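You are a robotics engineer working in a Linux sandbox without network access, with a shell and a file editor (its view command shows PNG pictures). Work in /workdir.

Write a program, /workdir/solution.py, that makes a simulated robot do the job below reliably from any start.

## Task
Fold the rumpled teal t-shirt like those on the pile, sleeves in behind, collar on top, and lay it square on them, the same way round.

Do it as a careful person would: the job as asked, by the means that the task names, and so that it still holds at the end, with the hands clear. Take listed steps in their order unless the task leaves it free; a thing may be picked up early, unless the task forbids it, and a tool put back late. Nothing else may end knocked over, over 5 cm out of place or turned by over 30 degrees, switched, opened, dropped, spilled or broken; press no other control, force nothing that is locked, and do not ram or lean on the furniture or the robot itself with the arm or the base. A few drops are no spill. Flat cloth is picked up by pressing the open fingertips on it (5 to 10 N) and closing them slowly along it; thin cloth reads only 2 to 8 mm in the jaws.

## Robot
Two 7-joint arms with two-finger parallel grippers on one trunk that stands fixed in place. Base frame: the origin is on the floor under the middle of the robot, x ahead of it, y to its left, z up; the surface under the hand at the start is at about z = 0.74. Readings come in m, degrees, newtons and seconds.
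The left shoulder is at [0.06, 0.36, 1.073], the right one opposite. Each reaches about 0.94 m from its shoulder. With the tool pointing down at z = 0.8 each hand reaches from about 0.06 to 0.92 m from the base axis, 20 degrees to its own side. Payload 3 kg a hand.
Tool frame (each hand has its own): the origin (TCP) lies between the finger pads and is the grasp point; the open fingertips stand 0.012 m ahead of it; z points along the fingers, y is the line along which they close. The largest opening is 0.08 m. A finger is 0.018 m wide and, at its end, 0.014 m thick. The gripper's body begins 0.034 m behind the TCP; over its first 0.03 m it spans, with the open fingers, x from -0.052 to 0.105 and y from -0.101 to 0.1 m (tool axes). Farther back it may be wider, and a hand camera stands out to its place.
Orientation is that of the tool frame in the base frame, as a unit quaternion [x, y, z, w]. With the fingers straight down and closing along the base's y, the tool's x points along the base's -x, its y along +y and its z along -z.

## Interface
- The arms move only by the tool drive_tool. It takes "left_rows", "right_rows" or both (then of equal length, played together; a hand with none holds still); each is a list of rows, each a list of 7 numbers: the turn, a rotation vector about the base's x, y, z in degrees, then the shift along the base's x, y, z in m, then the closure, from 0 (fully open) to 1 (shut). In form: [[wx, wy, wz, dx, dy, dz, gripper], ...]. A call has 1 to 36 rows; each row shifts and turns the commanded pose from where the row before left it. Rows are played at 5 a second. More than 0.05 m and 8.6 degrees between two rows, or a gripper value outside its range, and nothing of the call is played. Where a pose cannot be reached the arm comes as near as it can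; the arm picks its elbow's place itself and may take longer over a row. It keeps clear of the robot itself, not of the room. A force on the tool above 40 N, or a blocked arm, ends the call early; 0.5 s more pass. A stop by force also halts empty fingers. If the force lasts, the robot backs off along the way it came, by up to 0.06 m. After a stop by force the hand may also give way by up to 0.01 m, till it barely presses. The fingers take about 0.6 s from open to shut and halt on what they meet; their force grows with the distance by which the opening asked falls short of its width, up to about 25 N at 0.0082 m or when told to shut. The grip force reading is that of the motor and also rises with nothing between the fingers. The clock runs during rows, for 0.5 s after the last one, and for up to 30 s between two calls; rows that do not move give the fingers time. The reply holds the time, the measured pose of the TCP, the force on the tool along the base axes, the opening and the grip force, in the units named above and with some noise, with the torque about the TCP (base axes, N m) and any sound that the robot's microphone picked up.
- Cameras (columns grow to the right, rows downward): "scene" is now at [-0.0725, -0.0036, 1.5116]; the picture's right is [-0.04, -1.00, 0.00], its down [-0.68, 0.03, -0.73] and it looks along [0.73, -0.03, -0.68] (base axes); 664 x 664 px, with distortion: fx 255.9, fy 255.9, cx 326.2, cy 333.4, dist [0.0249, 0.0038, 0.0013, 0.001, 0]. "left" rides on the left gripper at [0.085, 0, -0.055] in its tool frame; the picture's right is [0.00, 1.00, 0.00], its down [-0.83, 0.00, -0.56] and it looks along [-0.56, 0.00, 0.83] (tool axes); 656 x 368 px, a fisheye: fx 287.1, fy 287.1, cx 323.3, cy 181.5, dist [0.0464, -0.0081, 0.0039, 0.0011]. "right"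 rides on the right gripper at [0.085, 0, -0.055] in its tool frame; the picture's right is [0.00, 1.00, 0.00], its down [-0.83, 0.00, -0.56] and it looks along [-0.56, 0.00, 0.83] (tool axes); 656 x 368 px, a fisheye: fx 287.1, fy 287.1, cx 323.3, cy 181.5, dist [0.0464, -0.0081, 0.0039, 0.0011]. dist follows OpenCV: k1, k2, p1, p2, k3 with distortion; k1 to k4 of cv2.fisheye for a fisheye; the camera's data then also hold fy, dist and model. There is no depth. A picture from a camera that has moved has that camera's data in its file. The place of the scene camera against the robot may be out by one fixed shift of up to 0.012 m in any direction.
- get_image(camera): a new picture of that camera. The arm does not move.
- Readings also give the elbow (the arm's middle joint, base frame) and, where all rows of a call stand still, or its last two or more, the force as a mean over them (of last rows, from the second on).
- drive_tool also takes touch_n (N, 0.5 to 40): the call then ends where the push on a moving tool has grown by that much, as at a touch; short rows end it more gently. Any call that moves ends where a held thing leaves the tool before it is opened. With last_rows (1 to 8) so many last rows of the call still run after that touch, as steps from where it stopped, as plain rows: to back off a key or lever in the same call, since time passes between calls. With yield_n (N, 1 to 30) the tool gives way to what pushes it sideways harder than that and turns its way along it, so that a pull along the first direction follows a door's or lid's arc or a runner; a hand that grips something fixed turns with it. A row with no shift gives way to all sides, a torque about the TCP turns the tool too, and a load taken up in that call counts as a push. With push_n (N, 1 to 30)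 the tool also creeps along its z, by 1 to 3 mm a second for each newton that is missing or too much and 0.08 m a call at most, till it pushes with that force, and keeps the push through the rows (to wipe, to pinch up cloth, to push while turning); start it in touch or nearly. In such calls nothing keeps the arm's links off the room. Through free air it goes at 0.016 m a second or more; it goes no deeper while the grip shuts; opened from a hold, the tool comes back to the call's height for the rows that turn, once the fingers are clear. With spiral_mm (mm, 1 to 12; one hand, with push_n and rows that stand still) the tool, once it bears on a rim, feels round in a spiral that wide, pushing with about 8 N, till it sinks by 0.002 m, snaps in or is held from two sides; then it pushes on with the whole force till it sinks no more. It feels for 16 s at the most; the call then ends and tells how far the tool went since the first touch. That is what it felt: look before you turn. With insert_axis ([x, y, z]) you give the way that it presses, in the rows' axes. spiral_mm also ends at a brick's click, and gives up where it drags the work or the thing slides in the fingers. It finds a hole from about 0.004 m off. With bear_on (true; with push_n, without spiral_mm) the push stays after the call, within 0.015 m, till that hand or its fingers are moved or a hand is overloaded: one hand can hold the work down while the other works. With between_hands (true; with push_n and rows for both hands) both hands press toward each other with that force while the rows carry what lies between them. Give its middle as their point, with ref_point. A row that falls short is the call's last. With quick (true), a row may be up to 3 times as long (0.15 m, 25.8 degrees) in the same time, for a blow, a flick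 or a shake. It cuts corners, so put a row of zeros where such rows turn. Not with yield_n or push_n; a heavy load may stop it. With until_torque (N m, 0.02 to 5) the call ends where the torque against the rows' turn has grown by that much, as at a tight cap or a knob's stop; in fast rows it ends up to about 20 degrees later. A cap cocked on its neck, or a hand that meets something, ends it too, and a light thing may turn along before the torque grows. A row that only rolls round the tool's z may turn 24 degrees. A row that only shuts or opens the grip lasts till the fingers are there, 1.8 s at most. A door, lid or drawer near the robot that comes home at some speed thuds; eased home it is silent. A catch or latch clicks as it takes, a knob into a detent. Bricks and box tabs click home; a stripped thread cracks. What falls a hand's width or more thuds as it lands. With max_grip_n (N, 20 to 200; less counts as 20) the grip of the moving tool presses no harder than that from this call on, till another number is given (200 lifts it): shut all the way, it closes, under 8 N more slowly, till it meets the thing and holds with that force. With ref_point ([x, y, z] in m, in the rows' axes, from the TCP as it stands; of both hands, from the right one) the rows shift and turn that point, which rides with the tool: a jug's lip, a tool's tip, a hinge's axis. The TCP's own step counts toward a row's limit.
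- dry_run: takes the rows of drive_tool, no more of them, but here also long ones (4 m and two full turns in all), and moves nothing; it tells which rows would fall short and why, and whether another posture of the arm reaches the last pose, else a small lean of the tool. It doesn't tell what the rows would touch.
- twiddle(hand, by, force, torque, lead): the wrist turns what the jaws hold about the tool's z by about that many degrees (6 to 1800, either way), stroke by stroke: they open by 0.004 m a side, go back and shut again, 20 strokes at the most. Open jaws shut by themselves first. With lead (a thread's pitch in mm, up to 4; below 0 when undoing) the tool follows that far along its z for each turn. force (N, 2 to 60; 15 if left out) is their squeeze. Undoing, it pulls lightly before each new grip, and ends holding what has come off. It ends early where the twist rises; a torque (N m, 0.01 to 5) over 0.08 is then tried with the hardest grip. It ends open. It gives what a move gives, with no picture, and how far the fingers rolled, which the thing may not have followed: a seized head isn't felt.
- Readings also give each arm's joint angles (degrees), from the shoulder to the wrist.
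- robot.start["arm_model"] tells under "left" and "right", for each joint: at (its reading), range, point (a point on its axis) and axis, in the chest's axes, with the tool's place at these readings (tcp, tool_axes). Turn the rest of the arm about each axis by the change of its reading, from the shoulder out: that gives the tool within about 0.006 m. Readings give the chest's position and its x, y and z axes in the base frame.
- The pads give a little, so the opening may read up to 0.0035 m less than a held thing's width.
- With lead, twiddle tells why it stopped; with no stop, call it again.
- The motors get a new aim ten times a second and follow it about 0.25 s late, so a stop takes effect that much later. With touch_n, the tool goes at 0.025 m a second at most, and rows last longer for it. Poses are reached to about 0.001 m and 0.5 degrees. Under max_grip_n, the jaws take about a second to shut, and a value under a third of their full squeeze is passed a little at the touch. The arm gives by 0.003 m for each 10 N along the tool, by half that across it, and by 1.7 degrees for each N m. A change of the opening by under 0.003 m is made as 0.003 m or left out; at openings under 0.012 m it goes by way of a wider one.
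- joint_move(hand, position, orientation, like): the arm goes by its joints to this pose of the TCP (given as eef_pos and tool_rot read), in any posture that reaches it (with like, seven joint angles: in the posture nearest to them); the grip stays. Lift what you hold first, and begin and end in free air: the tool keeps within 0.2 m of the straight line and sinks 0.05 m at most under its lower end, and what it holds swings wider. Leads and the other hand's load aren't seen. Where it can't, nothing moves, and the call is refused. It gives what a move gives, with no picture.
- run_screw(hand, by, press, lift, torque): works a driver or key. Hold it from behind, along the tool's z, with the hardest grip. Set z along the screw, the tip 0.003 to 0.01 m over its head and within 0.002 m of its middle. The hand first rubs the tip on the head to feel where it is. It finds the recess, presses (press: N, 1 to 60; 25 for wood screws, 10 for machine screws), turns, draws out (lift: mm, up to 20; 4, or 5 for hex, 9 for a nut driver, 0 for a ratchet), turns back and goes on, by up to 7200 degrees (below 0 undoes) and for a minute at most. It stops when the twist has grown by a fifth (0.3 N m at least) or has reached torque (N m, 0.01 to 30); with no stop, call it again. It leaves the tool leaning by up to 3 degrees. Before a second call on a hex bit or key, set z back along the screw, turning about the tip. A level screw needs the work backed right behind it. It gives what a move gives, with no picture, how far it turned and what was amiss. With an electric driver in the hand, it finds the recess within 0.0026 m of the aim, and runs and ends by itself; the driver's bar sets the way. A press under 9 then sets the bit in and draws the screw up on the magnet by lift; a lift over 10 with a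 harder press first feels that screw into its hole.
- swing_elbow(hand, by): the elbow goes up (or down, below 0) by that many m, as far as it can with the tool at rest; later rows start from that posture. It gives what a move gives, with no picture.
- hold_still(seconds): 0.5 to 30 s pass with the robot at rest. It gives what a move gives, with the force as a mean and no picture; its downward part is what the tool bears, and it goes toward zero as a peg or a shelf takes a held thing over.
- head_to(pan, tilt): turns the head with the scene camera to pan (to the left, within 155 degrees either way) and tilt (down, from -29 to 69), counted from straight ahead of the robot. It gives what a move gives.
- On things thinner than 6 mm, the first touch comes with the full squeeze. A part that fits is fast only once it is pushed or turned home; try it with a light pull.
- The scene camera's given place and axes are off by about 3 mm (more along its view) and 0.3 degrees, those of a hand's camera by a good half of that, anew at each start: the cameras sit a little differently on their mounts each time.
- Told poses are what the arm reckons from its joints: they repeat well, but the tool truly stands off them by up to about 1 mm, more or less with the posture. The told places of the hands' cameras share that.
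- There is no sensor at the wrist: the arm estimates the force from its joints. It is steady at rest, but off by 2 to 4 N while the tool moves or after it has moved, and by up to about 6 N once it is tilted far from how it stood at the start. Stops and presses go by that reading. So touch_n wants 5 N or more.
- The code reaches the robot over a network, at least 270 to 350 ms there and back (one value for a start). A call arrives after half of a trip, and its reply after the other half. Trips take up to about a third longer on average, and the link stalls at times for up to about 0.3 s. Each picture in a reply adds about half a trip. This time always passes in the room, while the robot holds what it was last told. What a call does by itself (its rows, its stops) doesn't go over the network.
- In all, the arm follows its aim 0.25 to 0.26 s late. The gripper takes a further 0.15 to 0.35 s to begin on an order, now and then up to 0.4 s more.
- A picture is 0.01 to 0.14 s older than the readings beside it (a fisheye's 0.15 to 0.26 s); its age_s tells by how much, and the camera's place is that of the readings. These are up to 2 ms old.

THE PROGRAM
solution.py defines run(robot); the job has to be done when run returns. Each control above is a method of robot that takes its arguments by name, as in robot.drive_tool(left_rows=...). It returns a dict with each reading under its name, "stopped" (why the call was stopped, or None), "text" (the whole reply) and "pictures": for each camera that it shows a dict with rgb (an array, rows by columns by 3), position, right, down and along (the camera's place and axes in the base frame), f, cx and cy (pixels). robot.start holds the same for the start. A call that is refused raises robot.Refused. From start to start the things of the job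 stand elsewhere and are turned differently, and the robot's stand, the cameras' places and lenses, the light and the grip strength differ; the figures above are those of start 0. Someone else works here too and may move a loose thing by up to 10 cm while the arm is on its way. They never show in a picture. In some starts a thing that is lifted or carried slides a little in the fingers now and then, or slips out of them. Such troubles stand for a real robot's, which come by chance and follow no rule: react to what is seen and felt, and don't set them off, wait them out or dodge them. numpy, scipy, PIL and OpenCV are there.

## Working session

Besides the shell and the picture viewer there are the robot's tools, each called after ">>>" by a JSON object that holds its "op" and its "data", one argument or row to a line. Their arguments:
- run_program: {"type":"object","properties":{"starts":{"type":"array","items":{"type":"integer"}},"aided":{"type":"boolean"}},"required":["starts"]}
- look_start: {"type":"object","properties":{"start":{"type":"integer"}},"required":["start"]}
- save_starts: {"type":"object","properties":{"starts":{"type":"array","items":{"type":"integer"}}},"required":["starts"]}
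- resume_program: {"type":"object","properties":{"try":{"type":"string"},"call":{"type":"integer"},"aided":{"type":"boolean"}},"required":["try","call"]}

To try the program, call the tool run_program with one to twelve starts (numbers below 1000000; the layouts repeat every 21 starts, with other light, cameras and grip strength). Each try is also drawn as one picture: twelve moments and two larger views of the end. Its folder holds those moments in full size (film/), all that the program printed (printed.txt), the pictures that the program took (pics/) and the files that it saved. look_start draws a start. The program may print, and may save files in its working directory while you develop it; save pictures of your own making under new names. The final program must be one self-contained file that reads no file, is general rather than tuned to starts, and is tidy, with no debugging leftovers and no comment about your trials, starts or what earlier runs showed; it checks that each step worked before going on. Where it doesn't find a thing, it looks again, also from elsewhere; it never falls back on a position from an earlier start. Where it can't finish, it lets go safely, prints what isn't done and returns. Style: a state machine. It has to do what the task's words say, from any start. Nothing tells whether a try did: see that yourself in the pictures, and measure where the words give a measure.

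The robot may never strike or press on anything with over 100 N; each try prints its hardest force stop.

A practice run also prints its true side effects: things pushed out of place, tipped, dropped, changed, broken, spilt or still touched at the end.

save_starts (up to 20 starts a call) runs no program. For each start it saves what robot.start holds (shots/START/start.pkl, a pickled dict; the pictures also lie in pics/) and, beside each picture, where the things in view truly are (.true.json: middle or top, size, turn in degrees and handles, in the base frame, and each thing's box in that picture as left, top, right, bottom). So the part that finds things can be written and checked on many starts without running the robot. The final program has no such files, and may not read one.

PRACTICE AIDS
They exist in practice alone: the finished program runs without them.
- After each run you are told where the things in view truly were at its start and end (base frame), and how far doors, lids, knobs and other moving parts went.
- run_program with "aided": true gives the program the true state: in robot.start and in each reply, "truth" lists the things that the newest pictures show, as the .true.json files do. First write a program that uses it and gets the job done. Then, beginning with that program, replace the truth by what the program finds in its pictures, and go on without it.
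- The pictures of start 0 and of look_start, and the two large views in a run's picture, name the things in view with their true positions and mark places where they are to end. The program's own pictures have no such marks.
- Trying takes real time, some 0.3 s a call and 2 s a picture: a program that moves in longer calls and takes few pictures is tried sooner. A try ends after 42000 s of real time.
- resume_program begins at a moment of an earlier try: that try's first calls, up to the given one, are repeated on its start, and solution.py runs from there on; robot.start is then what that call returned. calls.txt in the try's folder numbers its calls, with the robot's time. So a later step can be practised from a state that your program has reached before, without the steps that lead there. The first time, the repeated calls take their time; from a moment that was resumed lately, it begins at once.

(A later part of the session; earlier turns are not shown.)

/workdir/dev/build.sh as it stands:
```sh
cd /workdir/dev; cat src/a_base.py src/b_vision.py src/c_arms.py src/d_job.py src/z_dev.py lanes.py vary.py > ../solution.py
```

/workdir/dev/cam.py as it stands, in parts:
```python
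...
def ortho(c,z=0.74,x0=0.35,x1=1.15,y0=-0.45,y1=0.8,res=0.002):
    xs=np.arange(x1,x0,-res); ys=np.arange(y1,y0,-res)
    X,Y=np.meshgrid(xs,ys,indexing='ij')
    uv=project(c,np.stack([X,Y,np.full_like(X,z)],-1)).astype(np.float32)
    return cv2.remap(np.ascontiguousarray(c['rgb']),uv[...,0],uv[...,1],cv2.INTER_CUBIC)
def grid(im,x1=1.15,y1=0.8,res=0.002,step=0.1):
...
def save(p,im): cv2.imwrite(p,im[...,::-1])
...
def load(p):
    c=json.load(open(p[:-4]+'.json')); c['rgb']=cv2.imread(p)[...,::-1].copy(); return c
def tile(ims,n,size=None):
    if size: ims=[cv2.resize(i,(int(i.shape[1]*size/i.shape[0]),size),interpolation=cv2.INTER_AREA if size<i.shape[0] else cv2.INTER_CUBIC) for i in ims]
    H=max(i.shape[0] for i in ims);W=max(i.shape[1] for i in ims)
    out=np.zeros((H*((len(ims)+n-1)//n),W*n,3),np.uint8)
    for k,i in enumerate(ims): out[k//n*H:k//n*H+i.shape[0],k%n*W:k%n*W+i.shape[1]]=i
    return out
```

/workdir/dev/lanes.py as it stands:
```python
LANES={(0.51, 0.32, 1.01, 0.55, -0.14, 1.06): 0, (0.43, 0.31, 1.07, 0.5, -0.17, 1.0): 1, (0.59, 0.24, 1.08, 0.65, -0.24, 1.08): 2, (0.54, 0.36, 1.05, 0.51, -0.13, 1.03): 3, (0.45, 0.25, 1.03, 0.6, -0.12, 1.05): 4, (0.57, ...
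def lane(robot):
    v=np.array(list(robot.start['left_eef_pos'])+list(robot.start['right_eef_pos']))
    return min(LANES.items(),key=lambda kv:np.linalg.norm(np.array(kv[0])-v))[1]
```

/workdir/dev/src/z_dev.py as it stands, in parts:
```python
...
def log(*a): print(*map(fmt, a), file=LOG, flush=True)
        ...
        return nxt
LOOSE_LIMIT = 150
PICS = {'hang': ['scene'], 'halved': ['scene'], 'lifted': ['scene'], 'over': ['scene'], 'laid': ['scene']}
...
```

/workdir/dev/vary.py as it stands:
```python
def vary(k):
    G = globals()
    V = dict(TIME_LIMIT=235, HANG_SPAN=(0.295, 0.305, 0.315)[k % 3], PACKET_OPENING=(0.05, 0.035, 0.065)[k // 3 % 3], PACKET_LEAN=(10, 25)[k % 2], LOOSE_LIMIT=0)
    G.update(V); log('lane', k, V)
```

>>> {"op": "run_program", "data": {
  "starts": [2,6,7],
  "aided": true
}}

```text
start 2: the program ran to its end; ended at 12 s after 7 calls; force stops 0; side effects: none; picture: runs/013_start2/film.png
truly, at the start (base frame, m): teal school t-shirt middle [0.709, -0.014, 0.766], its own corners (two of the hem, then the upper outer ends) [[0.724, -0.025, 0.741], [0.707, 0.04, 0.741], [0.695, 0.08, 0.745], [0.753, -0.102, 0.741]], the middle of its top edge [0.739, 0.097, 0.741], 24% lying open; suede brush middle [0.533, -0.425, 0.76], turned 0.0 degrees; folded school t-shirt middle [0.751, 0.437, 0.771], turned -89.0 degrees; label feeder middle [0.744, -0.49, 0.777], turned -90.0 degrees; folded school t-shirt middle [0.749, 0.44, 0.75], turned -91.0 degrees; bootlace box middle [0.583, -0.52, 0.755], turned -5.0 degrees
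truly, at the end (base frame, m): teal school t-shirt middle [0.709, -0.014, 0.766], its own corners (two of the hem, then the upper outer ends) [[0.724, -0.025, 0.741], [0.707, 0.04, 0.741], [0.695, 0.08, 0.745], [0.753, -0.102, 0.741]], the middle of its top edge [0.739, 0.097, 0.741], 24% lying open; suede brush middle [0.533, -0.425, 0.76], turned 0.0 degrees; dubbin pot middle [0.483, -0.52, 0.762], turned -80.0 degrees; bootlace box middle [0.583, -0.52, 0.755], turned -5.0 degrees; label feeder middle [0.744, -0.49, 0.777], turned -90.0 degrees; small brown carton left bottom flap middle [0.49, -0.695, 0.748], turned to 0.0 degrees (shut 90.0, open 0.0); small brown carton left wall middle [0.573, -0.695, 0.748], turned to 2.0 degrees (shut 90.0, open 0.0)
truly, parts that move: small brown carton left bottom flap turns from 90 (shut) to 0 (open) degrees: 0 at the start, 0 to 0 on the way, 0 at the end; small brown carton left wall turns from 90 (shut) to 0 (open) degrees: 2 at the start, 2 to 2 on the way, 2 at the end

start 6: the program ran to its end; ended at 11 s after 6 calls; force stops 0; side effects: none; picture: runs/013_start6/film.png
truly, at the start (base frame, m): teal school t-shirt middle [0.727, 0.164, 0.766], its own corners (two of the hem, then the upper outer ends) [[0.744, 0.157, 0.741], [0.714, 0.216, 0.741], [0.695, 0.254, 0.745], [0.788, 0.087, 0.741]], the middle of its top edge [0.734, 0.279, 0.741], 24% lying open; suede brush middle [0.583, -0.325, 0.76], turned 0.0 degrees; label feeder middle [0.794, -0.39, 0.777], turned -90.0 degrees; bootlace box middle [0.633, -0.42, 0.755], turned -5.0 degrees; folded school t-shirt middle [0.801, 0.537, 0.771], turned -89.0 degrees; dubbin pot middle [0.533, -0.42, 0.762], turned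 -80.0 degrees
truly, at the end (base frame, m): teal school t-shirt middle [0.727, 0.164, 0.766], its own corners (two of the hem, then the upper outer ends) [[0.744, 0.157, 0.741], [0.714, 0.216, 0.741], [0.695, 0.254, 0.745], [0.788, 0.087, 0.741]], the middle of its top edge [0.734, 0.279, 0.741], 24% lying open; suede brush middle [0.583, -0.325, 0.76], turned 0.0 degrees; dubbin pot middle [0.533, -0.42, 0.762], turned -80.0 degrees; bootlace box middle [0.633, -0.42, 0.755], turned -5.0 degrees; label feeder middle [0.794, -0.39, 0.777], turned -90.0 degrees; small brown carton left bottom flap middle [0.541, -0.595, 0.748], turned to 0.0 degrees (shut 90.0, open 0.0); small brown carton left wall middle [0.623, -0.595, 0.748], turned to 2.0 degrees (shut 90.0, open 0.0); small brown carton front bottom flap middle [0.537, -0.63, 0.742], turned to 0.0 degrees (shut 90.0, open 0.0); small brown carton left top flap middle [0.705, -0.595, 0.748], turned to 0.0 degrees (shut 90.0, open 0.0); small brown carton middle [0.623, -0.63, 0.742], turned -90.0 degrees; small brown carton front top flap middle [0.709, -0.63, 0.742], turned to 0.0 degrees (shut 90.0, open 0.0)
truly, parts that move: small brown carton left bottom flap turns from 90 (shut) to 0 (open) degrees: 0 at the start, 0 to 0 on the way, 0 at the end; small brown carton left wall turns from 90 (shut) to 0 (open) degrees: 2 at the start, 2 to 2 on the way, 2 at the end; small brown carton front bottom flap turns from 90 (shut) to 0 (open) degrees: 0 at the start, 0 to 0 on the way, 0 at the end; small brown carton left top flap turns from 90 (shut) to 0 (open) degrees: 0 at the start, 0 to 0 on the way, 0 at the end; small brown carton front top flap turns from 90 (shut) to 0 (open) degrees: 0 at the start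, 0 to 0 on the way, 0 at the end

start 7: the program ran to its end; ended at 13 s after 7 calls; force stops 0; side effects: none; picture: runs/013_start7/film.png
truly, at the start (base frame, m): teal school t-shirt middle [0.712, -0.005, 0.766], its own corners (two of the hem, then the upper outer ends) [[0.73, -0.011, 0.741], [0.693, 0.045, 0.741], [0.669, 0.08, 0.745], [0.782, -0.075, 0.741]], the middle of its top edge [0.705, 0.11, 0.741], 24% lying open; suede brush middle [0.583, -0.425, 0.76], turned 0.0 degrees; folded school t-shirt middle [0.801, 0.437, 0.771], turned -89.0 degrees; dubbin pot middle [0.533, -0.52, 0.762], turned -80.0 degrees; bootlace box middle [0.633, -0.52, 0.755], turned -5.0 degrees; folded school t-shirt middle [0.799, 0.44, 0.75], turned -91.0 degrees; label feeder middle [0.794, -0.49, 0.777], turned -90.0 degrees
truly, at the end (base frame, m): teal school t-shirt middle [0.712, -0.005, 0.766], its own corners (two of the hem, then the upper outer ends) [[0.73, -0.011, 0.741], [0.693, 0.045, 0.741], [0.669, 0.08, 0.745], [0.782, -0.075, 0.741]], the middle of its top edge [0.705, 0.11, 0.741], 24% lying open; suede brush middle [0.583, -0.425, 0.76], turned 0.0 degrees; dubbin pot middle [0.533, -0.52, 0.762], turned -80.0 degrees; bootlace box middle [0.633, -0.52, 0.755], turned -5.0 degrees; label feeder middle [0.794, -0.49, 0.777], turned -90.0 degrees; small brown carton left bottom flap middle [0.54, -0.695, 0.748], turned to 0.0 degrees (shut 90.0, open 0.0); small brown carton left wall middle [0.623, -0.695, 0.748], turned to 2.0 degrees (shut 90.0, open 0.0)
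truly, parts that move: small brown carton left bottom flap turns from 90 (shut) to 0 (open) degrees: 0 at the start, 0 to 0 on the way, 0 at the end; small brown carton left wall turns from 90 (shut) to 0 (open) degrees: 2 at the start, 2 to 2 on the way, 2 at the end
```

```bash
cd /workdir/dev; for k in 2 6 7; do cut -c1-200 ../runs/013_start$k/log.txt; done; python3 -c "
from cam import *
ims=[]
for k in (2,6,7):
    f=sorted(glob.glob(f'/workdir/runs/013_start{k}/p0*survey*.png'))[-1]; c=load(f); y={2:.437,6:.537,7:.437}[k]
    ims.append(grid(ortho(c,0.767,0.58,0.98,y-0.2,y+0.2,0.0008),0.98,y+0.2,0.0008,0.05))
save('o.png',tile(ims,3))"
```

```text
lane 2 {'TIME_LIMIT': 235, 'HANG_SPAN': 0.315, 'PACKET_OPENING': 0.05, 'PACKET_LEAN': 10, 'LOOSE_LIMIT': 0}
state survey
   c1 t=2.3 r=8 l[0.64,0.079,1.1] F[2,0,2] w79.9 r[0.5,-0.35,1.02] F[0,-1,0] w79.9 q3 13 -2 ey 0.29   
   c2 pic p002_survey_left (0.24)
   c3 t=4.9 r=17 l[0.64,0.08,1.1] F[2,0,1] w79.9 r[0.5,-0.35,1.02] F[0,-1,0] w79.9 q3 -17 -2 ey 0.26 joint  
   c4 t=7.5 r=23 l[0.696,0.394,1.03] F[1,0,3] w79.9 r[0.5,-0.349,1.02] F[-1,-1,0] w79.9 q3 -24 -2 ey 0.33   
   c5 pic p005_survey_left (0.24)
pile [0.748,0.438] 2.344 [0.176,0.188] 0.2308 print [0.729,0.442] 0.774 mat [0.522,-0.324]
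state inspect
   c6 t=11.5 r=37 l[0.632,0.009,1.1] F[2,1,3] w79.9 r[0.502,-0.34,1.0] F[0,-1,-1] w79.9 q3 -12 -1 ey 0.24   
   c7 pic p007_loose_left (0.24)
state choose
stage loose area 0.03583 print False
sides ()
CAP
lane 6 {'TIME_LIMIT': 235, 'HANG_SPAN': 0.295, 'PACKET_OPENING': 0.065, 'PACKET_LEAN': 10, 'LOOSE_LIMIT': 0}
state survey
   c1 t=2.5 r=5 l[0.64,0.08,1.1] F[1,0,2] w80.2 r[0.5,-0.351,1.02] F[0,0,1] w80.2 q3 13 -5 ey 0.29   
   c2 pic p002_survey_left (0.24)
   c3 t=6.2 r=21 l[0.744,0.491,1.03] F[0,0,0] w80.2 r[0.5,-0.35,1.02] F[0,0,2] w80.2 q3 -0 -5 ey 0.40   
   c4 pic p004_survey_left (0.24)
pile [0.793,0.535] 1.81 [0.174,0.187] 0.2271 print [0.776,0.538] 0.7743 mat [0.568,-0.228]
state inspect
   c5 t=10.0 r=37 l[0.678,0.106,1.101] F[-2,0,1] w80.2 r[0.548,-0.341,1.0] F[-1,3,0] w80.2 q3 10 -5 ey 0.29   
   c6 pic p006_loose_left (0.24)
state choose
stage loose area 0.03469 print False
sides ()
CAP
lane 7 {'TIME_LIMIT': 235, 'HANG_SPAN': 0.305, 'PACKET_OPENING': 0.065, 'PACKET_LEAN': 25, 'LOOSE_LIMIT': 0}
state survey
   c1 t=2.9 r=6 l[0.64,0.081,1.1] F[-1,2,-1] w80.1 r[0.5,-0.35,1.02] F[-1,-1,-3] w80.1 q3 10 -6 ey 0.29   
   c2 pic p002_survey_left (0.24)
   c3 t=5.3 r=16 l[0.64,0.081,1.1] F[0,1,0] w80.1 r[0.5,-0.35,1.02] F[-2,0,-2] w80.1 q3 -17 -6 ey 0.26 joint  
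   c4 t=7.9 r=23 l[0.745,0.392,1.03] F[-2,0,-1] w80.1 r[0.5,-0.35,1.02] F[-2,0,-2] w80.1 q3 -24 -6 ey 0.33   
   c5 pic p005_survey_left (0.24)
pile [0.797,0.438] 2.139 [0.174,0.187] 0.2285 print [0.779,0.441] 0.7717 mat [0.572,-0.322]
state inspect
   c6 t=12.2 r=39 l[0.682,0.01,1.1] F[0,3,-1] w80.1 r[0.552,-0.34,1.0] F[-1,1,-2] w80.1 q3 -15 -6 ey 0.22   
   c7 pic p007_loose_left (0.24)
state choose
stage loose area 0.03444 print False
sides ()
CAP
```

View /workdir/dev/o.png

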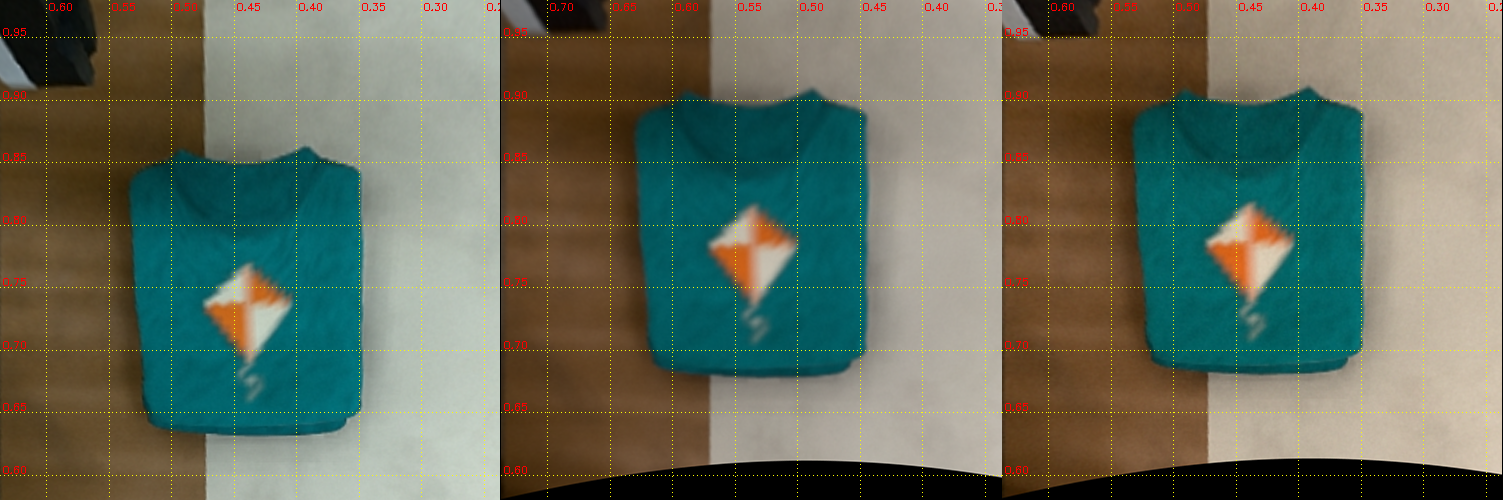

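```bash
cd /workdir/dev; sed -i 's/, LOOSE_LIMIT=0//' vary.py; sed -i 's/LOOSE_LIMIT = 150/LOOSE_LIMIT = 145/' src/z_dev.py; sh build.sh; cp -r src src_014; cat vary.py
```

```text
def vary(k):
    G = globals()
    V = dict(TIME_LIMIT=235, HANG_SPAN=(0.295, 0.305, 0.315)[k % 3], PACKET_OPENING=(0.05, 0.035, 0.065)[k // 3 % 3], PACKET_LEAN=(10, 25)[k % 2])
    G.update(V); log('lane', k, V)
```

>>> {"op": "run_program", "data": {
  "starts": [0,1,2,3,4,5,6,7,8,9,10,11],
  "aided": true
}}

```text
start 0: the program ran to its end; ended at 156 s after 60 calls; force stops 0; side effects: none; picture: runs/014_start0/film.png
truly, at the start (base frame, m): teal school t-shirt middle [0.711, 0.084, 0.766], its own corners (two of the hem, then the upper outer ends) [[0.727, 0.074, 0.741], [0.704, 0.137, 0.741], [0.689, 0.176, 0.745], [0.763, 0.0, 0.741]], the middle of its top edge [0.731, 0.197, 0.741], 24% lying open; suede brush middle [0.583, -0.375, 0.76], turned 0.0 degrees; folded school t-shirt middle [0.801, 0.487, 0.771], turned -89.0 degrees; folded school t-shirt middle [0.799, 0.49, 0.75], turned -91.0 degrees; dubbin pot middle [0.533, -0.47, 0.762], turned -80.0 degrees
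truly, at the end (base frame, m): teal school t-shirt middle [0.794, 0.017, 0.745], its own corners (two of the hem, then the upper outer ends) [[0.703, -0.007, 0.757], [0.855, -0.256, 0.754], [0.591, -0.081, 0.746], [0.861, 0.261, 0.753]], the middle of its top edge [0.695, 0.156, 0.742], 63% lying open; suede brush middle [0.583, -0.375, 0.76], turned 0.0 degrees; dubbin pot middle [0.533, -0.47, 0.762], turned -80.0 degrees; bootlace box middle [0.633, -0.47, 0.755], turned -5.0 degrees; label feeder middle [0.794, -0.44, 0.777], turned -90.0 degrees; small brown carton left bottom flap middle [0.541, -0.645, 0.748], turned to 0.0 degrees (shut 90.0, open 0.0); small brown carton left wall middle [0.623, -0.645, 0.748], turned to 2.0 degrees (shut 90.0, open 0.0); small brown carton left top flap middle [0.705, -0.645, 0.748], turned to 0.0 degrees (shut 90.0, open 0.0); small brown carton front bottom flap middle [0.537, -0.68, 0.742], turned to 0.0 degrees (shut 90.0, open 0.0); small brown carton middle [0.623, -0.68, 0.742], turned -90.0 degrees
truly, parts that move: small brown carton left bottom flap turns from 90 (shut) to 0 (open) degrees: 0 at the start, 0 to 0 on the way, 0 at the end; small brown carton left wall turns from 90 (shut) to 0 (open) degrees: 2 at the start, 2 to 2 on the way, 2 at the end; small brown carton front bottom flap turns from 90 (shut) to 0 (open) degrees: 0 at the start, 0 to 0 on the way, 0 at the end; small brown carton left top flap turns from 90 (shut) to 0 (open) degrees: 0 at the start, 0 to 0 on the way, 0 at the end

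start 1: the program ran to its end; ended at 210 s after 82 calls; force stops 0; side effects: none; picture: runs/014_start1/film.png
truly, at the start (base frame, m): teal school t-shirt middle [0.69, 0.098, 0.766], its own corners (two of the hem, then the upper outer ends) [[0.703, 0.085, 0.741], [0.696, 0.151, 0.741], [0.691, 0.193, 0.745], [0.72, 0.004, 0.741]], the middle of its top edge [0.737, 0.203, 0.741], 24% lying open; suede brush middle [0.533, -0.325, 0.76], turned 0.0 degrees; dubbin pot middle [0.483, -0.42, 0.762], turned -80.0 degrees; bootlace box middle [0.583, -0.42, 0.755], turned -5.0 degrees; label feeder middle [0.744, -0.39, 0.777], turned -90.0 degrees
truly, at the end (base frame, m): teal school t-shirt middle [0.621, -0.012, 0.749], its own corners (two of the hem, then the upper outer ends) [[0.535, 0.204, 0.748], [0.645, 0.176, 0.776], [0.56, -0.143, 0.754], [0.664, -0.108, 0.761]], the middle of its top edge [0.635, -0.196, 0.742], 44% lying open; suede brush middle [0.533, -0.325, 0.76], turned 0.0 degrees; dubbin pot middle [0.483, -0.42, 0.762], turned -80.0 degrees; bootlace box middle [0.583, -0.42, 0.755], turned -5.0 degrees; label feeder middle [0.744, -0.39, 0.777], turned -90.0 degrees; small brown carton left bottom flap middle [0.49, -0.595, 0.748], turned to 0.0 degrees (shut 90.0, open 0.0); small brown carton left wall middle [0.573, -0.595, 0.748], turned to 2.0 degrees (shut 90.0, open 0.0); small brown carton front bottom flap middle [0.486, -0.63, 0.742], turned to 0.0 degrees (shut 90.0, open 0.0); small brown carton left top flap middle [0.655, -0.595, 0.748], turned to 0.0 degrees (shut 90.0, open 0.0); small brown carton middle [0.573, -0.63, 0.742], turned -90.0 degrees; small brown carton front top flap middle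 [0.659, -0.63, 0.742], turned to 0.0 degrees (shut 90.0, open 0.0)
truly, parts that move: small brown carton left bottom flap turns from 90 (shut) to 0 (open) degrees: 0 at the start, 0 to 0 on the way, 0 at the end; small brown carton left wall turns from 90 (shut) to 0 (open) degrees: 2 at the start, 2 to 2 on the way, 2 at the end; small brown carton front bottom flap turns from 90 (shut) to 0 (open) degrees: 0 at the start, 0 to 0 on the way, 0 at the end; small brown carton left top flap turns from 90 (shut) to 0 (open) degrees: 0 at the start, 0 to 0 on the way, 0 at the end; small brown carton front top flap turns from 90 (shut) to 0 (open) degrees: 0 at the start, 0 to 0 on the way, 0 at the end

start 2: the program ran to its end; ended at 150 s after 63 calls; force stops 0; side effects: none; picture: runs/014_start2/film.png
truly, at the start (base frame, m): teal school t-shirt middle [0.709, -0.014, 0.766], its own corners (two of the hem, then the upper outer ends) [[0.724, -0.025, 0.741], [0.707, 0.04, 0.741], [0.695, 0.08, 0.745], [0.753, -0.102, 0.741]], the middle of its top edge [0.739, 0.097, 0.741], 24% lying open; suede brush middle [0.533, -0.425, 0.76], turned 0.0 degrees; folded school t-shirt middle [0.751, 0.437, 0.771], turned -89.0 degrees; label feeder middle [0.744, -0.49, 0.777], turned -90.0 degrees; folded school t-shirt middle [0.749, 0.44, 0.75], turned -91.0 degrees; bootlace box middle [0.583, -0.52, 0.755], turned -5.0 degrees
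truly, at the end (base frame, m): teal school t-shirt middle [0.768, 0.018, 0.745], its own corners (two of the hem, then the upper outer ends) [[0.709, 0.06, 0.754], [0.838, 0.286, 0.75], [0.555, 0.12, 0.745], [0.882, -0.233, 0.754]], the middle of its top edge [0.651, -0.119, 0.742], 71% lying open; suede brush middle [0.533, -0.425, 0.76], turned 0.0 degrees; dubbin pot middle [0.483, -0.52, 0.762], turned -80.0 degrees; bootlace box middle [0.583, -0.52, 0.755], turned -5.0 degrees; label feeder middle [0.744, -0.49, 0.777], turned -90.0 degrees; small brown carton left bottom flap middle [0.49, -0.695, 0.748], turned to 0.0 degrees (shut 90.0, open 0.0); small brown carton left wall middle [0.573, -0.695, 0.748], turned to 2.0 degrees (shut 90.0, open 0.0)
truly, parts that move: small brown carton left bottom flap turns from 90 (shut) to 0 (open) degrees: 0 at the start, 0 to 0 on the way, 0 at the end; small brown carton left wall turns from 90 (shut) to 0 (open) degrees: 2 at the start, 2 to 2 on the way, 2 at the end

start 3: the program ran to its end; ended at 187 s after 75 calls; force stops 0; side effects: none; picture: runs/014_start3/film.png
truly, at the start (base frame, m): teal school t-shirt middle [0.695, 0.164, 0.766], its own corners (two of the hem, then the upper outer ends) [[0.714, 0.165, 0.741], [0.66, 0.204, 0.741], [0.625, 0.228, 0.745], [0.785, 0.124, 0.741]], the middle of its top edge [0.648, 0.269, 0.741], 24% lying open; suede brush middle [0.533, -0.325, 0.76], turned 0.0 degrees; dubbin pot middle [0.483, -0.42, 0.762], turned -80.0 degrees; folded school t-shirt middle [0.751, 0.537, 0.771], turned -89.0 degrees; bootlace box middle [0.583, -0.42, 0.755], turned -5.0 degrees; folded school t-shirt middle [0.749, 0.54, 0.75], turned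 -91.0 degrees; label feeder middle [0.744, -0.39, 0.777], turned -90.0 degrees
truly, at the end (base frame, m): teal school t-shirt middle [0.67, 0.138, 0.756], its own corners (two of the hem, then the upper outer ends) [[0.843, 0.14, 0.749], [0.79, 0.1, 0.774], [0.66, 0.173, 0.753], [0.566, 0.177, 0.757]], the middle of its top edge [0.607, 0.26, 0.742], 31% lying open; suede brush middle [0.533, -0.325, 0.76], turned 0.0 degrees; dubbin pot middle [0.483, -0.42, 0.762], turned -80.0 degrees; bootlace box middle [0.583, -0.42, 0.755], turned -5.0 degrees; label feeder middle [0.744, -0.39, 0.777], turned -90.0 degrees; small brown carton left bottom flap middle [0.49, -0.595, 0.748], turned to 0.0 degrees (shut 90.0, open 0.0); small brown carton left wall middle [0.573, -0.595, 0.748], turned to 2.0 degrees (shut 90.0, open 0.0); small brown carton front bottom flap middle [0.486, -0.63, 0.742], turned to 0.0 degrees (shut 90.0, open 0.0); small brown carton left top flap middle [0.655, -0.595, 0.748], turned to 0.0 degrees (shut 90.0, open 0.0); small brown carton middle [0.573, -0.63, 0.742], turned -90.0 degrees; small brown carton front top flap middle [0.659, -0.63, 0.742], turned to 0.0 degrees (shut 90.0, open 0.0)
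truly, parts that move: small brown carton left bottom flap turns from 90 (shut) to 0 (open) degrees: 0 at the start, 0 to 0 on the way, 0 at the end; small brown carton left wall turns from 90 (shut) to 0 (open) degrees: 2 at the start, 2 to 2 on the way, 2 at the end; small brown carton front bottom flap turns from 90 (shut) to 0 (open) degrees: 0 at the start, 0 to 0 on the way, 0 at the end; small brown carton left top flap turns from 90 (shut) to 0 (open) degrees: 0 at the start, 0 to 0 on the way, 0 at the end; small brown carton front top flap turns from 90 (shut) to 0 (open) degrees: 0 at the start, 0 to 0 on the way, 0 at the end

start 4: the program ran to its end; ended at 209 s after 78 calls; force stops 0; side effects: none; picture: runs/014_start4/film.png
truly, at the start (base frame, m): teal school t-shirt middle [0.669, 0.072, 0.766], its own corners (two of the hem, then the upper outer ends) [[0.683, 0.059, 0.741], [0.675, 0.125, 0.741], [0.669, 0.167, 0.745], [0.701, -0.021, 0.741]], the middle of its top edge [0.714, 0.178, 0.741], 24% lying open; suede brush middle [0.533, -0.325, 0.76], turned 0.0 degrees; label feeder middle [0.744, -0.39, 0.777], turned -90.0 degrees; bootlace box middle [0.583, -0.42, 0.755], turned -5.0 degrees; dubbin pot middle [0.483, -0.42, 0.762], turned -80.0 degrees
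truly, at the end (base frame, m): teal school t-shirt middle [0.799, -0.003, 0.747], its own corners (two of the hem, then the upper outer ends) [[0.657, 0.115, 0.742], [0.865, 0.267, 0.745], [0.651, 0.049, 0.742], [0.752, -0.22, 0.745]], the middle of its top edge [0.787, -0.172, 0.753], 53% lying open; suede brush middle [0.533, -0.325, 0.76], turned 0.0 degrees; dubbin pot middle [0.483, -0.42, 0.762], turned -80.0 degrees; bootlace box middle [0.583, -0.42, 0.755], turned -5.0 degrees; label feeder middle [0.744, -0.39, 0.777], turned -90.0 degrees; small brown carton left bottom flap middle [0.49, -0.595, 0.748], turned to 0.0 degrees (shut 90.0, open 0.0); small brown carton left wall middle [0.573, -0.595, 0.748], turned to 2.0 degrees (shut 90.0, open 0.0); small brown carton front bottom flap middle [0.486, -0.63, 0.742], turned to 0.0 degrees (shut 90.0, open 0.0); small brown carton left top flap middle [0.655, -0.595, 0.748], turned to 0.0 degrees (shut 90.0, open 0.0); small brown carton middle [0.573, -0.63, 0.742], turned -90.0 degrees; small brown carton front top flap middle [0.659, -0.63, 0.742], turned to 0.0 degrees (shut 90.0, open 0.0)
truly, parts that move: small brown carton left bottom flap turns from 90 (shut) to 0 (open) degrees: 0 at the start, 0 to 0 on the way, 0 at the end; small brown carton left wall turns from 90 (shut) to 0 (open) degrees: 2 at the start, 2 to 2 on the way, 2 at the end; small brown carton front bottom flap turns from 90 (shut) to 0 (open) degrees: 0 at the start, 0 to 0 on the way, 0 at the end; small brown carton left top flap turns from 90 (shut) to 0 (open) degrees: 0 at the start, 0 to 0 on the way, 0 at the end; small brown carton front top flap turns from 90 (shut) to 0 (open) degrees: 0 at the start, 0 to 0 on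 the way, 0 at the end

start 5: the program ran to its end; ended at 182 s after 70 calls; force stops 0; side effects: none; picture: runs/014_start5/film.png
truly, at the start (base frame, m): teal school t-shirt middle [0.658, 0.116, 0.766], its own corners (two of the hem, then the upper outer ends) [[0.676, 0.11, 0.741], [0.64, 0.166, 0.741], [0.616, 0.201, 0.745], [0.727, 0.045, 0.741]], the middle of its top edge [0.653, 0.231, 0.741], 24% lying open; folded school t-shirt middle [0.751, 0.487, 0.771], turned -89.0 degrees; suede brush middle [0.533, -0.375, 0.76], turned 0.0 degrees; folded school t-shirt middle [0.749, 0.49, 0.75], turned -91.0 degrees; dubbin pot middle [0.483, -0.47, 0.762], turned -80.0 degrees; bootlace box middle [0.583, -0.47, 0.755], turned -5.0 degrees; label feeder middle [0.744, -0.44, 0.777], turned -90.0 degrees
truly, at the end (base frame, m): teal school t-shirt middle [0.781, 0.039, 0.749], its own corners (two of the hem, then the upper outer ends) [[0.65, -0.115, 0.742], [0.822, -0.198, 0.742], [0.728, 0.058, 0.771], [0.643, 0.143, 0.756]], the middle of its top edge [0.846, 0.254, 0.764], 58% lying open; suede brush middle [0.533, -0.375, 0.76], turned 0.0 degrees; dubbin pot middle [0.483, -0.47, 0.762], turned -80.0 degrees; bootlace box middle [0.583, -0.47, 0.755], turned -5.0 degrees; label feeder middle [0.744, -0.44, 0.777], turned -90.0 degrees; small brown carton left bottom flap middle [0.49, -0.645, 0.748], turned to 0.0 degrees (shut 90.0, open 0.0); small brown carton left wall middle [0.573, -0.645, 0.748], turned to 2.0 degrees (shut 90.0, open 0.0); small brown carton left top flap middle [0.655, -0.645, 0.748], turned to 0.0 degrees (shut 90.0, open 0.0); small brown carton front bottom flap middle [0.486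, -0.68, 0.742], turned to 0.0 degrees (shut 90.0, open 0.0); small brown carton middle [0.573, -0.68, 0.742], turned -90.0 degrees
truly, parts that move: small brown carton left bottom flap turns from 90 (shut) to 0 (open) degrees: 0 at the start, 0 to 0 on the way, 0 at the end; small brown carton left wall turns from 90 (shut) to 0 (open) degrees: 2 at the start, 2 to 2 on the way, 2 at the end; small brown carton left top flap turns from 90 (shut) to 0 (open) degrees: 0 at the start, 0 to 0 on the way, 0 at the end; small brown carton front bottom flap turns from 90 (shut) to 0 (open) degrees: 0 at the start, 0 to 0 on the way, 0 at the end

start 6: the program ran to its end; ended at 181 s after 74 calls; force stops 0; side effects: none; picture: runs/014_start6/film.png
truly, at the start (base frame, m): teal school t-shirt middle [0.727, 0.164, 0.766], its own corners (two of the hem, then the upper outer ends) [[0.744, 0.157, 0.741], [0.714, 0.216, 0.741], [0.695, 0.254, 0.745], [0.788, 0.087, 0.741]], the middle of its top edge [0.734, 0.279, 0.741], 24% lying open; suede brush middle [0.583, -0.325, 0.76], turned 0.0 degrees; label feeder middle [0.794, -0.39, 0.777], turned -90.0 degrees; bootlace box middle [0.633, -0.42, 0.755], turned -5.0 degrees; folded school t-shirt middle [0.801, 0.537, 0.771], turned -89.0 degrees; dubbin pot middle [0.533, -0.42, 0.762], turned -80.0 degrees
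truly, at the end (base frame, m): teal school t-shirt middle [0.726, 0.16, 0.756], its own corners (two of the hem, then the upper outer ends) [[0.852, 0.151, 0.745], [0.844, 0.092, 0.788], [0.711, 0.236, 0.756], [0.619, 0.195, 0.752]], the middle of its top edge [0.654, 0.298, 0.742], 31% lying open; suede brush middle [0.583, -0.325, 0.76], turned 0.0 degrees; dubbin pot middle [0.533, -0.42, 0.762], turned -80.0 degrees; bootlace box middle [0.633, -0.42, 0.755], turned -5.0 degrees; label feeder middle [0.794, -0.39, 0.777], turned -90.0 degrees; small brown carton left bottom flap middle [0.541, -0.595, 0.748], turned to 0.0 degrees (shut 90.0, open 0.0); small brown carton left wall middle [0.623, -0.595, 0.748], turned to 2.0 degrees (shut 90.0, open 0.0); small brown carton front bottom flap middle [0.537, -0.63, 0.742], turned to 0.0 degrees (shut 90.0, open 0.0); small brown carton left top flap middle [0.705, -0.595, 0.748], turned to 0.0 degrees (shut 90.0, open 0.0); small brown carton middle [0.623, -0.63, 0.742], turned -90.0 degrees; small brown carton front top flap middle [0.709, -0.63, 0.742], turned to 0.0 degrees (shut 90.0, open 0.0)
truly, parts that move: small brown carton left bottom flap turns from 90 (shut) to 0 (open) degrees: 0 at the start, 0 to 0 on the way, 0 at the end; small brown carton left wall turns from 90 (shut) to 0 (open) degrees: 2 at the start, 2 to 2 on the way, 2 at the end; small brown carton front bottom flap turns from 90 (shut) to 0 (open) degrees: 0 at the start, 0 to 0 on the way, 0 at the end; small brown carton left top flap turns from 90 (shut) to 0 (open) degrees: 0 at the start, 0 to 0 on the way, 0 at the end; small brown carton front top flap turns from 90 (shut) to 0 (open) degrees: 0 at the start, 0 to 0 on the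 way, 0 at the end

start 7: the program ran to its end; ended at 185 s after 75 calls; force stops 0; side effects: none; picture: runs/014_start7/film.png
truly, at the start (base frame, m): teal school t-shirt middle [0.712, -0.005, 0.766], its own corners (two of the hem, then the upper outer ends) [[0.73, -0.011, 0.741], [0.693, 0.045, 0.741], [0.669, 0.08, 0.745], [0.782, -0.075, 0.741]], the middle of its top edge [0.705, 0.11, 0.741], 24% lying open; suede brush middle [0.583, -0.425, 0.76], turned 0.0 degrees; folded school t-shirt middle [0.801, 0.437, 0.771], turned -89.0 degrees; dubbin pot middle [0.533, -0.52, 0.762], turned -80.0 degrees; bootlace box middle [0.633, -0.52, 0.755], turned -5.0 degrees; folded school t-shirt middle [0.799, 0.44, 0.75], turned -91.0 degrees; label feeder middle [0.794, -0.49, 0.777], turned -90.0 degrees
truly, at the end (base frame, m): teal school t-shirt middle [0.786, 0.044, 0.747], its own corners (two of the hem, then the upper outer ends) [[0.857, -0.223, 0.743], [0.657, -0.051, 0.757], [0.803, 0.243, 0.753], [0.601, -0.009, 0.747]], the middle of its top edge [0.748, 0.207, 0.742], 57% lying open; suede brush middle [0.583, -0.425, 0.76], turned 0.0 degrees; dubbin pot middle [0.533, -0.52, 0.762], turned -80.0 degrees; bootlace box middle [0.633, -0.52, 0.755], turned -5.0 degrees; label feeder middle [0.794, -0.49, 0.777], turned -90.0 degrees; small brown carton left bottom flap middle [0.54, -0.695, 0.748], turned to 0.0 degrees (shut 90.0, open 0.0); small brown carton left wall middle [0.623, -0.695, 0.748], turned to 2.0 degrees (shut 90.0, open 0.0)
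truly, parts that move: small brown carton left bottom flap turns from 90 (shut) to 0 (open) degrees: 0 at the start, 0 to 0 on the way, 0 at the end; small brown carton left wall turns from 90 (shut) to 0 (open) degrees: 2 at the start, 2 to 2 on the way, 2 at the end

start 8: the program ran to its end; ended at 147 s after 62 calls; force stops 0; side effects: none; picture: runs/014_start8/film.png
truly, at the start (base frame, m): teal school t-shirt middle [0.687, -0.037, 0.766], its own corners (two of the hem, then the upper outer ends) [[0.703, -0.047, 0.741], [0.679, 0.016, 0.741], [0.663, 0.055, 0.745], [0.74, -0.12, 0.741]], the middle of its top edge [0.704, 0.076, 0.741], 24% lying open; suede brush middle [0.533, -0.425, 0.76], turned 0.0 degrees; folded school t-shirt middle [0.751, 0.437, 0.771], turned -89.0 degrees; folded school t-shirt middle [0.749, 0.44, 0.75], turned -91.0 degrees; bootlace box middle [0.583, -0.52, 0.755], turned -5.0 degrees; dubbin pot middle [0.483, -0.52, 0.762], turned -80.0 degrees; label feeder middle [0.744, -0.49, 0.777], turned -90.0 degrees
truly, at the end (base frame, m): teal school t-shirt middle [0.755, 0.007, 0.746], its own corners (two of the hem, then the upper outer ends) [[0.791, 0.171, 0.746], [0.667, 0.223, 0.762], [0.557, -0.101, 0.741], [0.694, -0.118, 0.755]], the middle of its top edge [0.808, -0.179, 0.742], 65% lying open; suede brush middle [0.533, -0.425, 0.76], turned 0.0 degrees; dubbin pot middle [0.483, -0.52, 0.762], turned -80.0 degrees; bootlace box middle [0.583, -0.52, 0.755], turned -5.0 degrees; label feeder middle [0.744, -0.49, 0.777], turned -90.0 degrees; small brown carton left bottom flap middle [0.49, -0.695, 0.748], turned to 0.0 degrees (shut 90.0, open 0.0); small brown carton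 left wall middle [0.573, -0.695, 0.748], turned to 2.0 degrees (shut 90.0, open 0.0)
truly, parts that move: small brown carton left bottom flap turns from 90 (shut) to 0 (open) degrees: 0 at the start, 0 to 0 on the way, 0 at the end; small brown carton left wall turns from 90 (shut) to 0 (open) degrees: 2 at the start, 2 to 2 on the way, 2 at the end

start 9: the program ran to its end; ended at 153 s after 62 calls; force stops 0; side effects: none; picture: runs/014_start9/film.png
truly, at the start (base frame, m): teal school t-shirt middle [0.655, 0.017, 0.766], its own corners (two of the hem, then the upper outer ends) [[0.673, 0.013, 0.741], [0.631, 0.065, 0.741], [0.604, 0.097, 0.745], [0.731, -0.046, 0.741]], the middle of its top edge [0.637, 0.131, 0.741], 24% lying open; folded school t-shirt middle [0.751, 0.437, 0.771], turned -89.0 degrees; suede brush middle [0.533, -0.425, 0.76], turned 0.0 degrees; folded school t-shirt middle [0.749, 0.44, 0.75], turned -91.0 degrees; dubbin pot middle [0.483, -0.52, 0.762], turned -80.0 degrees; bootlace box middle [0.583, -0.52, 0.755], turned -5.0 degrees
truly, at the end (base frame, m): teal school t-shirt middle [0.746, -0.009, 0.747], its own corners (two of the hem, then the upper outer ends) [[0.781, 0.173, 0.747], [0.669, 0.186, 0.75], [0.543, -0.118, 0.744], [0.709, -0.127, 0.757]], the middle of its top edge [0.797, -0.19, 0.742], 66% lying open; suede brush middle [0.533, -0.425, 0.76], turned 0.0 degrees; dubbin pot middle [0.483, -0.52, 0.762], turned -80.0 degrees; bootlace box middle [0.583, -0.52, 0.755], turned -5.0 degrees; label feeder middle [0.744, -0.49, 0.777], turned -90.0 degrees; small brown carton left bottom flap middle [0.49, -0.695, 0.748], turned to 0.0 degrees (shut 90.0, open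 0.0); small brown carton left wall middle [0.573, -0.695, 0.748], turned to 2.0 degrees (shut 90.0, open 0.0)
truly, parts that move: small brown carton left bottom flap turns from 90 (shut) to 0 (open) degrees: 0 at the start, 0 to 0 on the way, 0 at the end; small brown carton left wall turns from 90 (shut) to 0 (open) degrees: 2 at the start, 2 to 2 on the way, 2 at the end

start 10: the program ran to its end; ended at 205 s after 84 calls; force stops 2, the hardest at 57 N; side effects: none; picture: runs/014_start10/film.png
truly, at the start (base frame, m): teal school t-shirt middle [0.711, -0.034, 0.766], its own corners (two of the hem, then the upper outer ends) [[0.726, -0.045, 0.741], [0.711, 0.02, 0.741], [0.7, 0.061, 0.745], [0.753, -0.123, 0.741]], the middle of its top edge [0.744, 0.076, 0.741], 24% lying open; suede brush middle [0.583, -0.425, 0.76], turned 0.0 degrees; label feeder middle [0.794, -0.49, 0.777], turned -90.0 degrees; bootlace box middle [0.633, -0.52, 0.755], turned -5.0 degrees; dubbin pot middle [0.533, -0.52, 0.762], turned -80.0 degrees
truly, at the end (base frame, m): teal school t-shirt middle [0.816, 0.03, 0.747], its own corners (two of the hem, then the upper outer ends) [[0.84, 0.281, 0.741], [0.723, 0.045, 0.757], [0.845, -0.222, 0.764], [0.639, 0.154, 0.745]], the middle of its top edge [0.717, -0.09, 0.742], 56% lying open; suede brush middle [0.583, -0.425, 0.76], turned 0.0 degrees; dubbin pot middle [0.533, -0.52, 0.762], turned -80.0 degrees; bootlace box middle [0.633, -0.52, 0.755], turned -5.0 degrees; label feeder middle [0.794, -0.49, 0.777], turned -90.0 degrees; small brown carton left bottom flap middle [0.54, -0.695, 0.748], turned to 0.0 degrees (shut 90.0, open 0.0); small brown carton left wall middle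 [0.623, -0.695, 0.748], turned to 2.0 degrees (shut 90.0, open 0.0)
truly, parts that move: small brown carton left bottom flap turns from 90 (shut) to 0 (open) degrees: 0 at the start, 0 to 0 on the way, 0 at the end; small brown carton left wall turns from 90 (shut) to 0 (open) degrees: 2 at the start, 2 to 2 on the way, 2 at the end

start 11: the program ran to its end; ended at 160 s after 72 calls; force stops 0; side effects: none; picture: runs/014_start11/film.png
truly, at the start (base frame, m): teal school t-shirt middle [0.703, 0.033, 0.766], its own corners (two of the hem, then the upper outer ends) [[0.718, 0.022, 0.741], [0.703, 0.087, 0.741], [0.693, 0.128, 0.745], [0.744, -0.057, 0.741]], the middle of its top edge [0.737, 0.143, 0.741], 24% lying open; suede brush middle [0.583, -0.425, 0.76], turned 0.0 degrees; label feeder middle [0.794, -0.49, 0.777], turned -90.0 degrees; bootlace box middle [0.633, -0.52, 0.755], turned -5.0 degrees; dubbin pot middle [0.533, -0.52, 0.762], turned -80.0 degrees
truly, at the end (base frame, m): teal school t-shirt middle [0.805, 0.02, 0.779], its own corners (two of the hem, then the upper outer ends) [[0.726, 0.063, 0.743], [0.818, -0.034, 0.741], [0.8, 0.047, 0.748], [0.827, 0.013, 0.77]], the middle of its top edge [0.806, -0.013, 0.742], 15% lying open; suede brush middle [0.583, -0.425, 0.76], turned 0.0 degrees; dubbin pot middle [0.533, -0.52, 0.762], turned -80.0 degrees; bootlace box middle [0.633, -0.52, 0.755], turned -5.0 degrees; label feeder middle [0.794, -0.49, 0.777], turned -90.0 degrees; small brown carton left bottom flap middle [0.54, -0.695, 0.748], turned to 0.0 degrees (shut 90.0, open 0.0); small brown carton left wall middle [0.623, -0.695, 0.748], turned to 2.0 degrees (shut 90.0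, open 0.0)
truly, parts that move: small brown carton left bottom flap turns from 90 (shut) to 0 (open) degrees: 0 at the start, 0 to 0 on the way, 0 at the end; small brown carton left wall turns from 90 (shut) to 0 (open) degrees: 2 at the start, 2 to 2 on the way, 2 at the end
```

```bash
cd /workdir/dev; cat > dig.sh <<'E'
# dig.sh run lanes...
r=$1; shift
for k in "$@"; do echo "== $k"; python3 - /workdir/runs/${r}_start$k/log.txt <<'P'
import sys,re
out=[];t='0';pic=''
for l in open(sys.argv[1]):
    l=l.rstrip()
    m=re.match(r'   c\d+ t=([\d.]+)',l)
    if m: t=m.group(1).split('.')[0]; continue
    if l.startswith('   c'): pic=l.split()[0][1:]; continue
    if re.match(r'state (choose|inspect|survey|trail)|lane|pile|hang|sides \(\)|try|lifted|over|laid|halved',l): continue
    if l.startswith('stage'): l='\n[p%s t%s] '%(pic,t)+l.split(' area')[0][6:]
    if l.startswith('sides'): l='S'
    l=l.replace('state ','>').replace('length ','L').replace('; the commanded pose is now the measured one','')
    l=re.sub(r" yaws \{'left': (\S+), 'right': (\S+)\} sleeve",r' \1 \2',l)
    out.append(l[:210])
print(' '.join(out))
P
done
E
sh dig.sh 014 0 1 2 3 4 5
```

```text
== 0

[p7 t11] loose >take_tip L0.3795 L0.465 >spread span 0.465 0.535 
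[p31 t75] spread S >take_side >fold_far_side face up True -90 -70 left 
[p44 t109] loose >take_tip L0.4758 >spread span 0.4758 0.5458 
[p60 t154] spread S CAP
== 1

[p6 t9] loose >take_tip L0.4133 L0.4687 >spread span 0.4687 0.5387 
[p30 t79] spread S >take_side >fold_far_side face up False 70 90 right 
[p43 t111] one side S one side misfit 0.007575 crease [0.094,0.038] wavy 0.02414 hem [0.134,0.385] cuff [0.245,0.117] origin [0.744,-0.205] 76.75 >take_side >fold_far_side face up True -90 90 right 
[p56 t143] loose S >take_side >fold_far_side face up False -90 90 right 
[p69 t176] one side S one side misfit 0.007372 crease [0.068,0.078] wavy 0.007214 hem [0.11,0.407] cuff [0.251,0.119] origin [0.791,-0.15] 91.5 >fold_near_side right held [0.303,0.11] flap 0.1192 left held [0.177,0.386] flap 0.009379 
[p77 t196] strip strip centre [0.62,-0.012] -89.5 widths [0.172,0.166] L0.3916 wavy 0.007043 skew 5.145 notch 0.01845 >fold_in_half left point [0.68,0.155] travel 0.2622 right point [0.546,0.181] travel 0.3159 interrupted stopped in row 13 (left hand): the arm was blocked >recover 
[p82 t209] loose CAP
== 2

[p7 t11] loose >take_tip L0.4098 L0.4556 >spread span 0.4556 0.4868 
[p33 t79] spread S >take_side interrupted the fingers missed the cloth >recover 
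[p43 t100] loose >take_tip L0.4483 >spread span 0.4483 0.5183 
[p63 t149] spread S CAP
== 3

[p6 t10] loose >take_tip L0.3786 L0.4449 >spread span 0.4449 0.5149 
[p31 t77] spread S >take_side >fold_far_side face up True -90 -70 left 
[p44 t110] loose S >take_side >fold_far_side face up False -90 90 left 
[p57 t144] one side S one side misfit 0.003267 crease [0.086,0.081] wavy 0.003089 hem [0.151,0.436] cuff [0.247,0.111] origin [0.77,0.275] -88 >fold_near_side left held [0.314,0.115] flap 0.1304 right held [0.218,0.424] flap 0.05085 
[p65 t164] strip strip centre [0.618,0.062] 91.46 widths [0.155,0.167] L0.4336 wavy 0.004101 skew -2.09 notch 0.01342 >fold_in_half left point [0.677,-0.134] travel 0.3671 right point [0.57,-0.139] travel 0.372 interrupted the fingers missed the cloth >recover 
[p75 t186] loose CAP
== 4

[p6 t9] loose >take_tip L0.4179 L0.4629 >spread span 0.4629 0.5088 
[p30 t76] spread S >take_side >fold_far_side face up False -90 90 right 
[p43 t111] one side >take_tip L0.3207 L0.382 L0.4324 >spread span 0.4324 0.5024 
[p78 t208] spread CAP
== 5

[p6 t10] loose >take_tip L0.36 L0.4444 >spread span 0.4444 0.5144 
[p31 t76] spread S >take_side >fold_far_side face up True -90 -70 left 
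[p44 t109] loose >take_tip L0.3399 L0.4372 >spread span 0.4372 0.4978 
[p70 t181] spread CAP
```

```bash
cd /workdir/dev; sh dig.sh 014 6 7 8 9 10 11; python3 seq.py 014 0,1,2,3,4,5 'spread|oneside|strip|packet|p0[2-9]._loose' 6 250
```

```text
== 6

[p6 t9] loose >take_tip L0.3716 L0.4527 >spread span 0.4527 0.5227 
[p30 t74] spread S >take_side >fold_far_side face up True -90 -70 left 
[p43 t105] loose S >take_side >fold_far_side face up False -90 90 left 
[p56 t136] one side S one side misfit 0.004336 crease [0.075,0.088] wavy 0.004326 hem [0.15,0.439] cuff [0.25,0.106] origin [0.81,0.288] -90.5 >fold_near_side left held [0.309,0.095] flap 0.1258 right held [0.225,0.416] flap 0.05769 
[p64 t157] strip strip centre [0.65,0.103] 91.33 widths [0.163,0.174] L0.4333 wavy 0.002793 skew 4.494 notch 0.0146 >fold_in_half left point [0.711,-0.098] travel 0.3772 right point [0.593,-0.096] travel 0.3681 interrupted the fingers missed the cloth >recover 
[p74 t180] loose CAP
== 7

[p7 t12] loose >take_tip L0.3752 L0.4469 >spread span 0.4469 0.49 
[p34 t84] spread S >take_side >fold_far_side face up True -90 90 right 
[p48 t117] loose >take_tip L0.3897 L0.4351 >spread span 0.4351 0.4378 
[p75 t183] spread S CAP
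== 8

[p7 t11] loose >take_tip L0.3921 L0.4593 >spread span 0.4593 0.5293 
[p33 t80] spread S >take_side >fold_far_side face up False 70 90 right 
[p47 t112] one side S one side misfit 0.008055 crease [0.062,0.084] wavy 0.037 hem [0.096,0.386] cuff [0.251,0.124] origin [0.797,-0.193] 91.5 >take_side >fold_far_side face up True -90 90 right 
[p62 t146] loose S CAP
== 9

[p7 t11] loose >take_tip L0.4196 L0.4525 >spread span 0.4525 0.5149 
[p34 t81] spread S >take_side >fold_far_side face up False -90 90 right 
[p49 t118] one side S one side misfit 0.00758 crease [0.078,0.108] wavy 0.04743 hem [0.082,0.395] cuff [0.245,0.126] origin [0.79,-0.209] 96.5 >take_side >fold_far_side face up True -90 90 right 
[p62 t152] loose S CAP
== 10

[p7 t12] loose >take_tip L0.421 >spread span 0.421 0.491 
[p24 t60] spread S >take_side >fold_far_side face up False 70 90 right 
[p38 t94] one side S one side misfit 0.007144 crease [0.064,0.085] wavy 0.01316 hem [0.082,0.423] cuff [0.241,0.122] origin [0.834,-0.21] 93 >fold_near_side right held [0.291,0.104] flap 0.107 left held [0.158,0.396] flap -0.009866 
[p47 t116] strip strip centre [0.645,-0.018] -84.97 widths [0.181,0.159] L0.4103 wavy 0.009486 skew 7.055 notch 0.01575 >fold_in_half left point [0.692,0.167] travel 0.3065 right point [0.562,0.173] travel 0.341 interrupted the fingers missed the cloth >recover 
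[p58 t137] loose >take_tip L0.3952 L0.4383 >spread span 0.4383 0.5083 
[p84 t204] spread CAP
== 11

[p7 t11] loose >take_tip L0.4226 >spread span 0.4226 0.4833 
[p25 t58] spread S >take_side >fold_far_side face up False 70 90 right 
[p39 t89] one side S one side misfit 0.007643 crease [0.066,0.063] wavy 0.009168 hem [0.149,0.383] cuff [0.246,0.105] origin [0.836,-0.223] 90.75 >fold_near_side right held [0.293,0.107] flap 0.1093 left held [0.199,0.37] flap 0.03047 
[p48 t111] strip strip centre [0.652,-0.014] -92.41 widths [0.165,0.175] L0.3965 wavy 0.02138 skew -15.29 notch 0.013 >fold_in_half left point [0.727,0.162] travel 0.2903 right point [0.601,0.152] travel 0.2596 
[p59 t130] packet packet centre [0.651,-0.12] -97.23 widths [0.178,0.174] L0.2045 wavy 0.005181 skew 7.358 fill 0.9195 >lay_on_pile ready True -7.231 -81.06 interrupted stopped in row 17 (left hand): the arm was blocked (forearm on something outside) >recover 
[p72 t159] loose CAP
23
```

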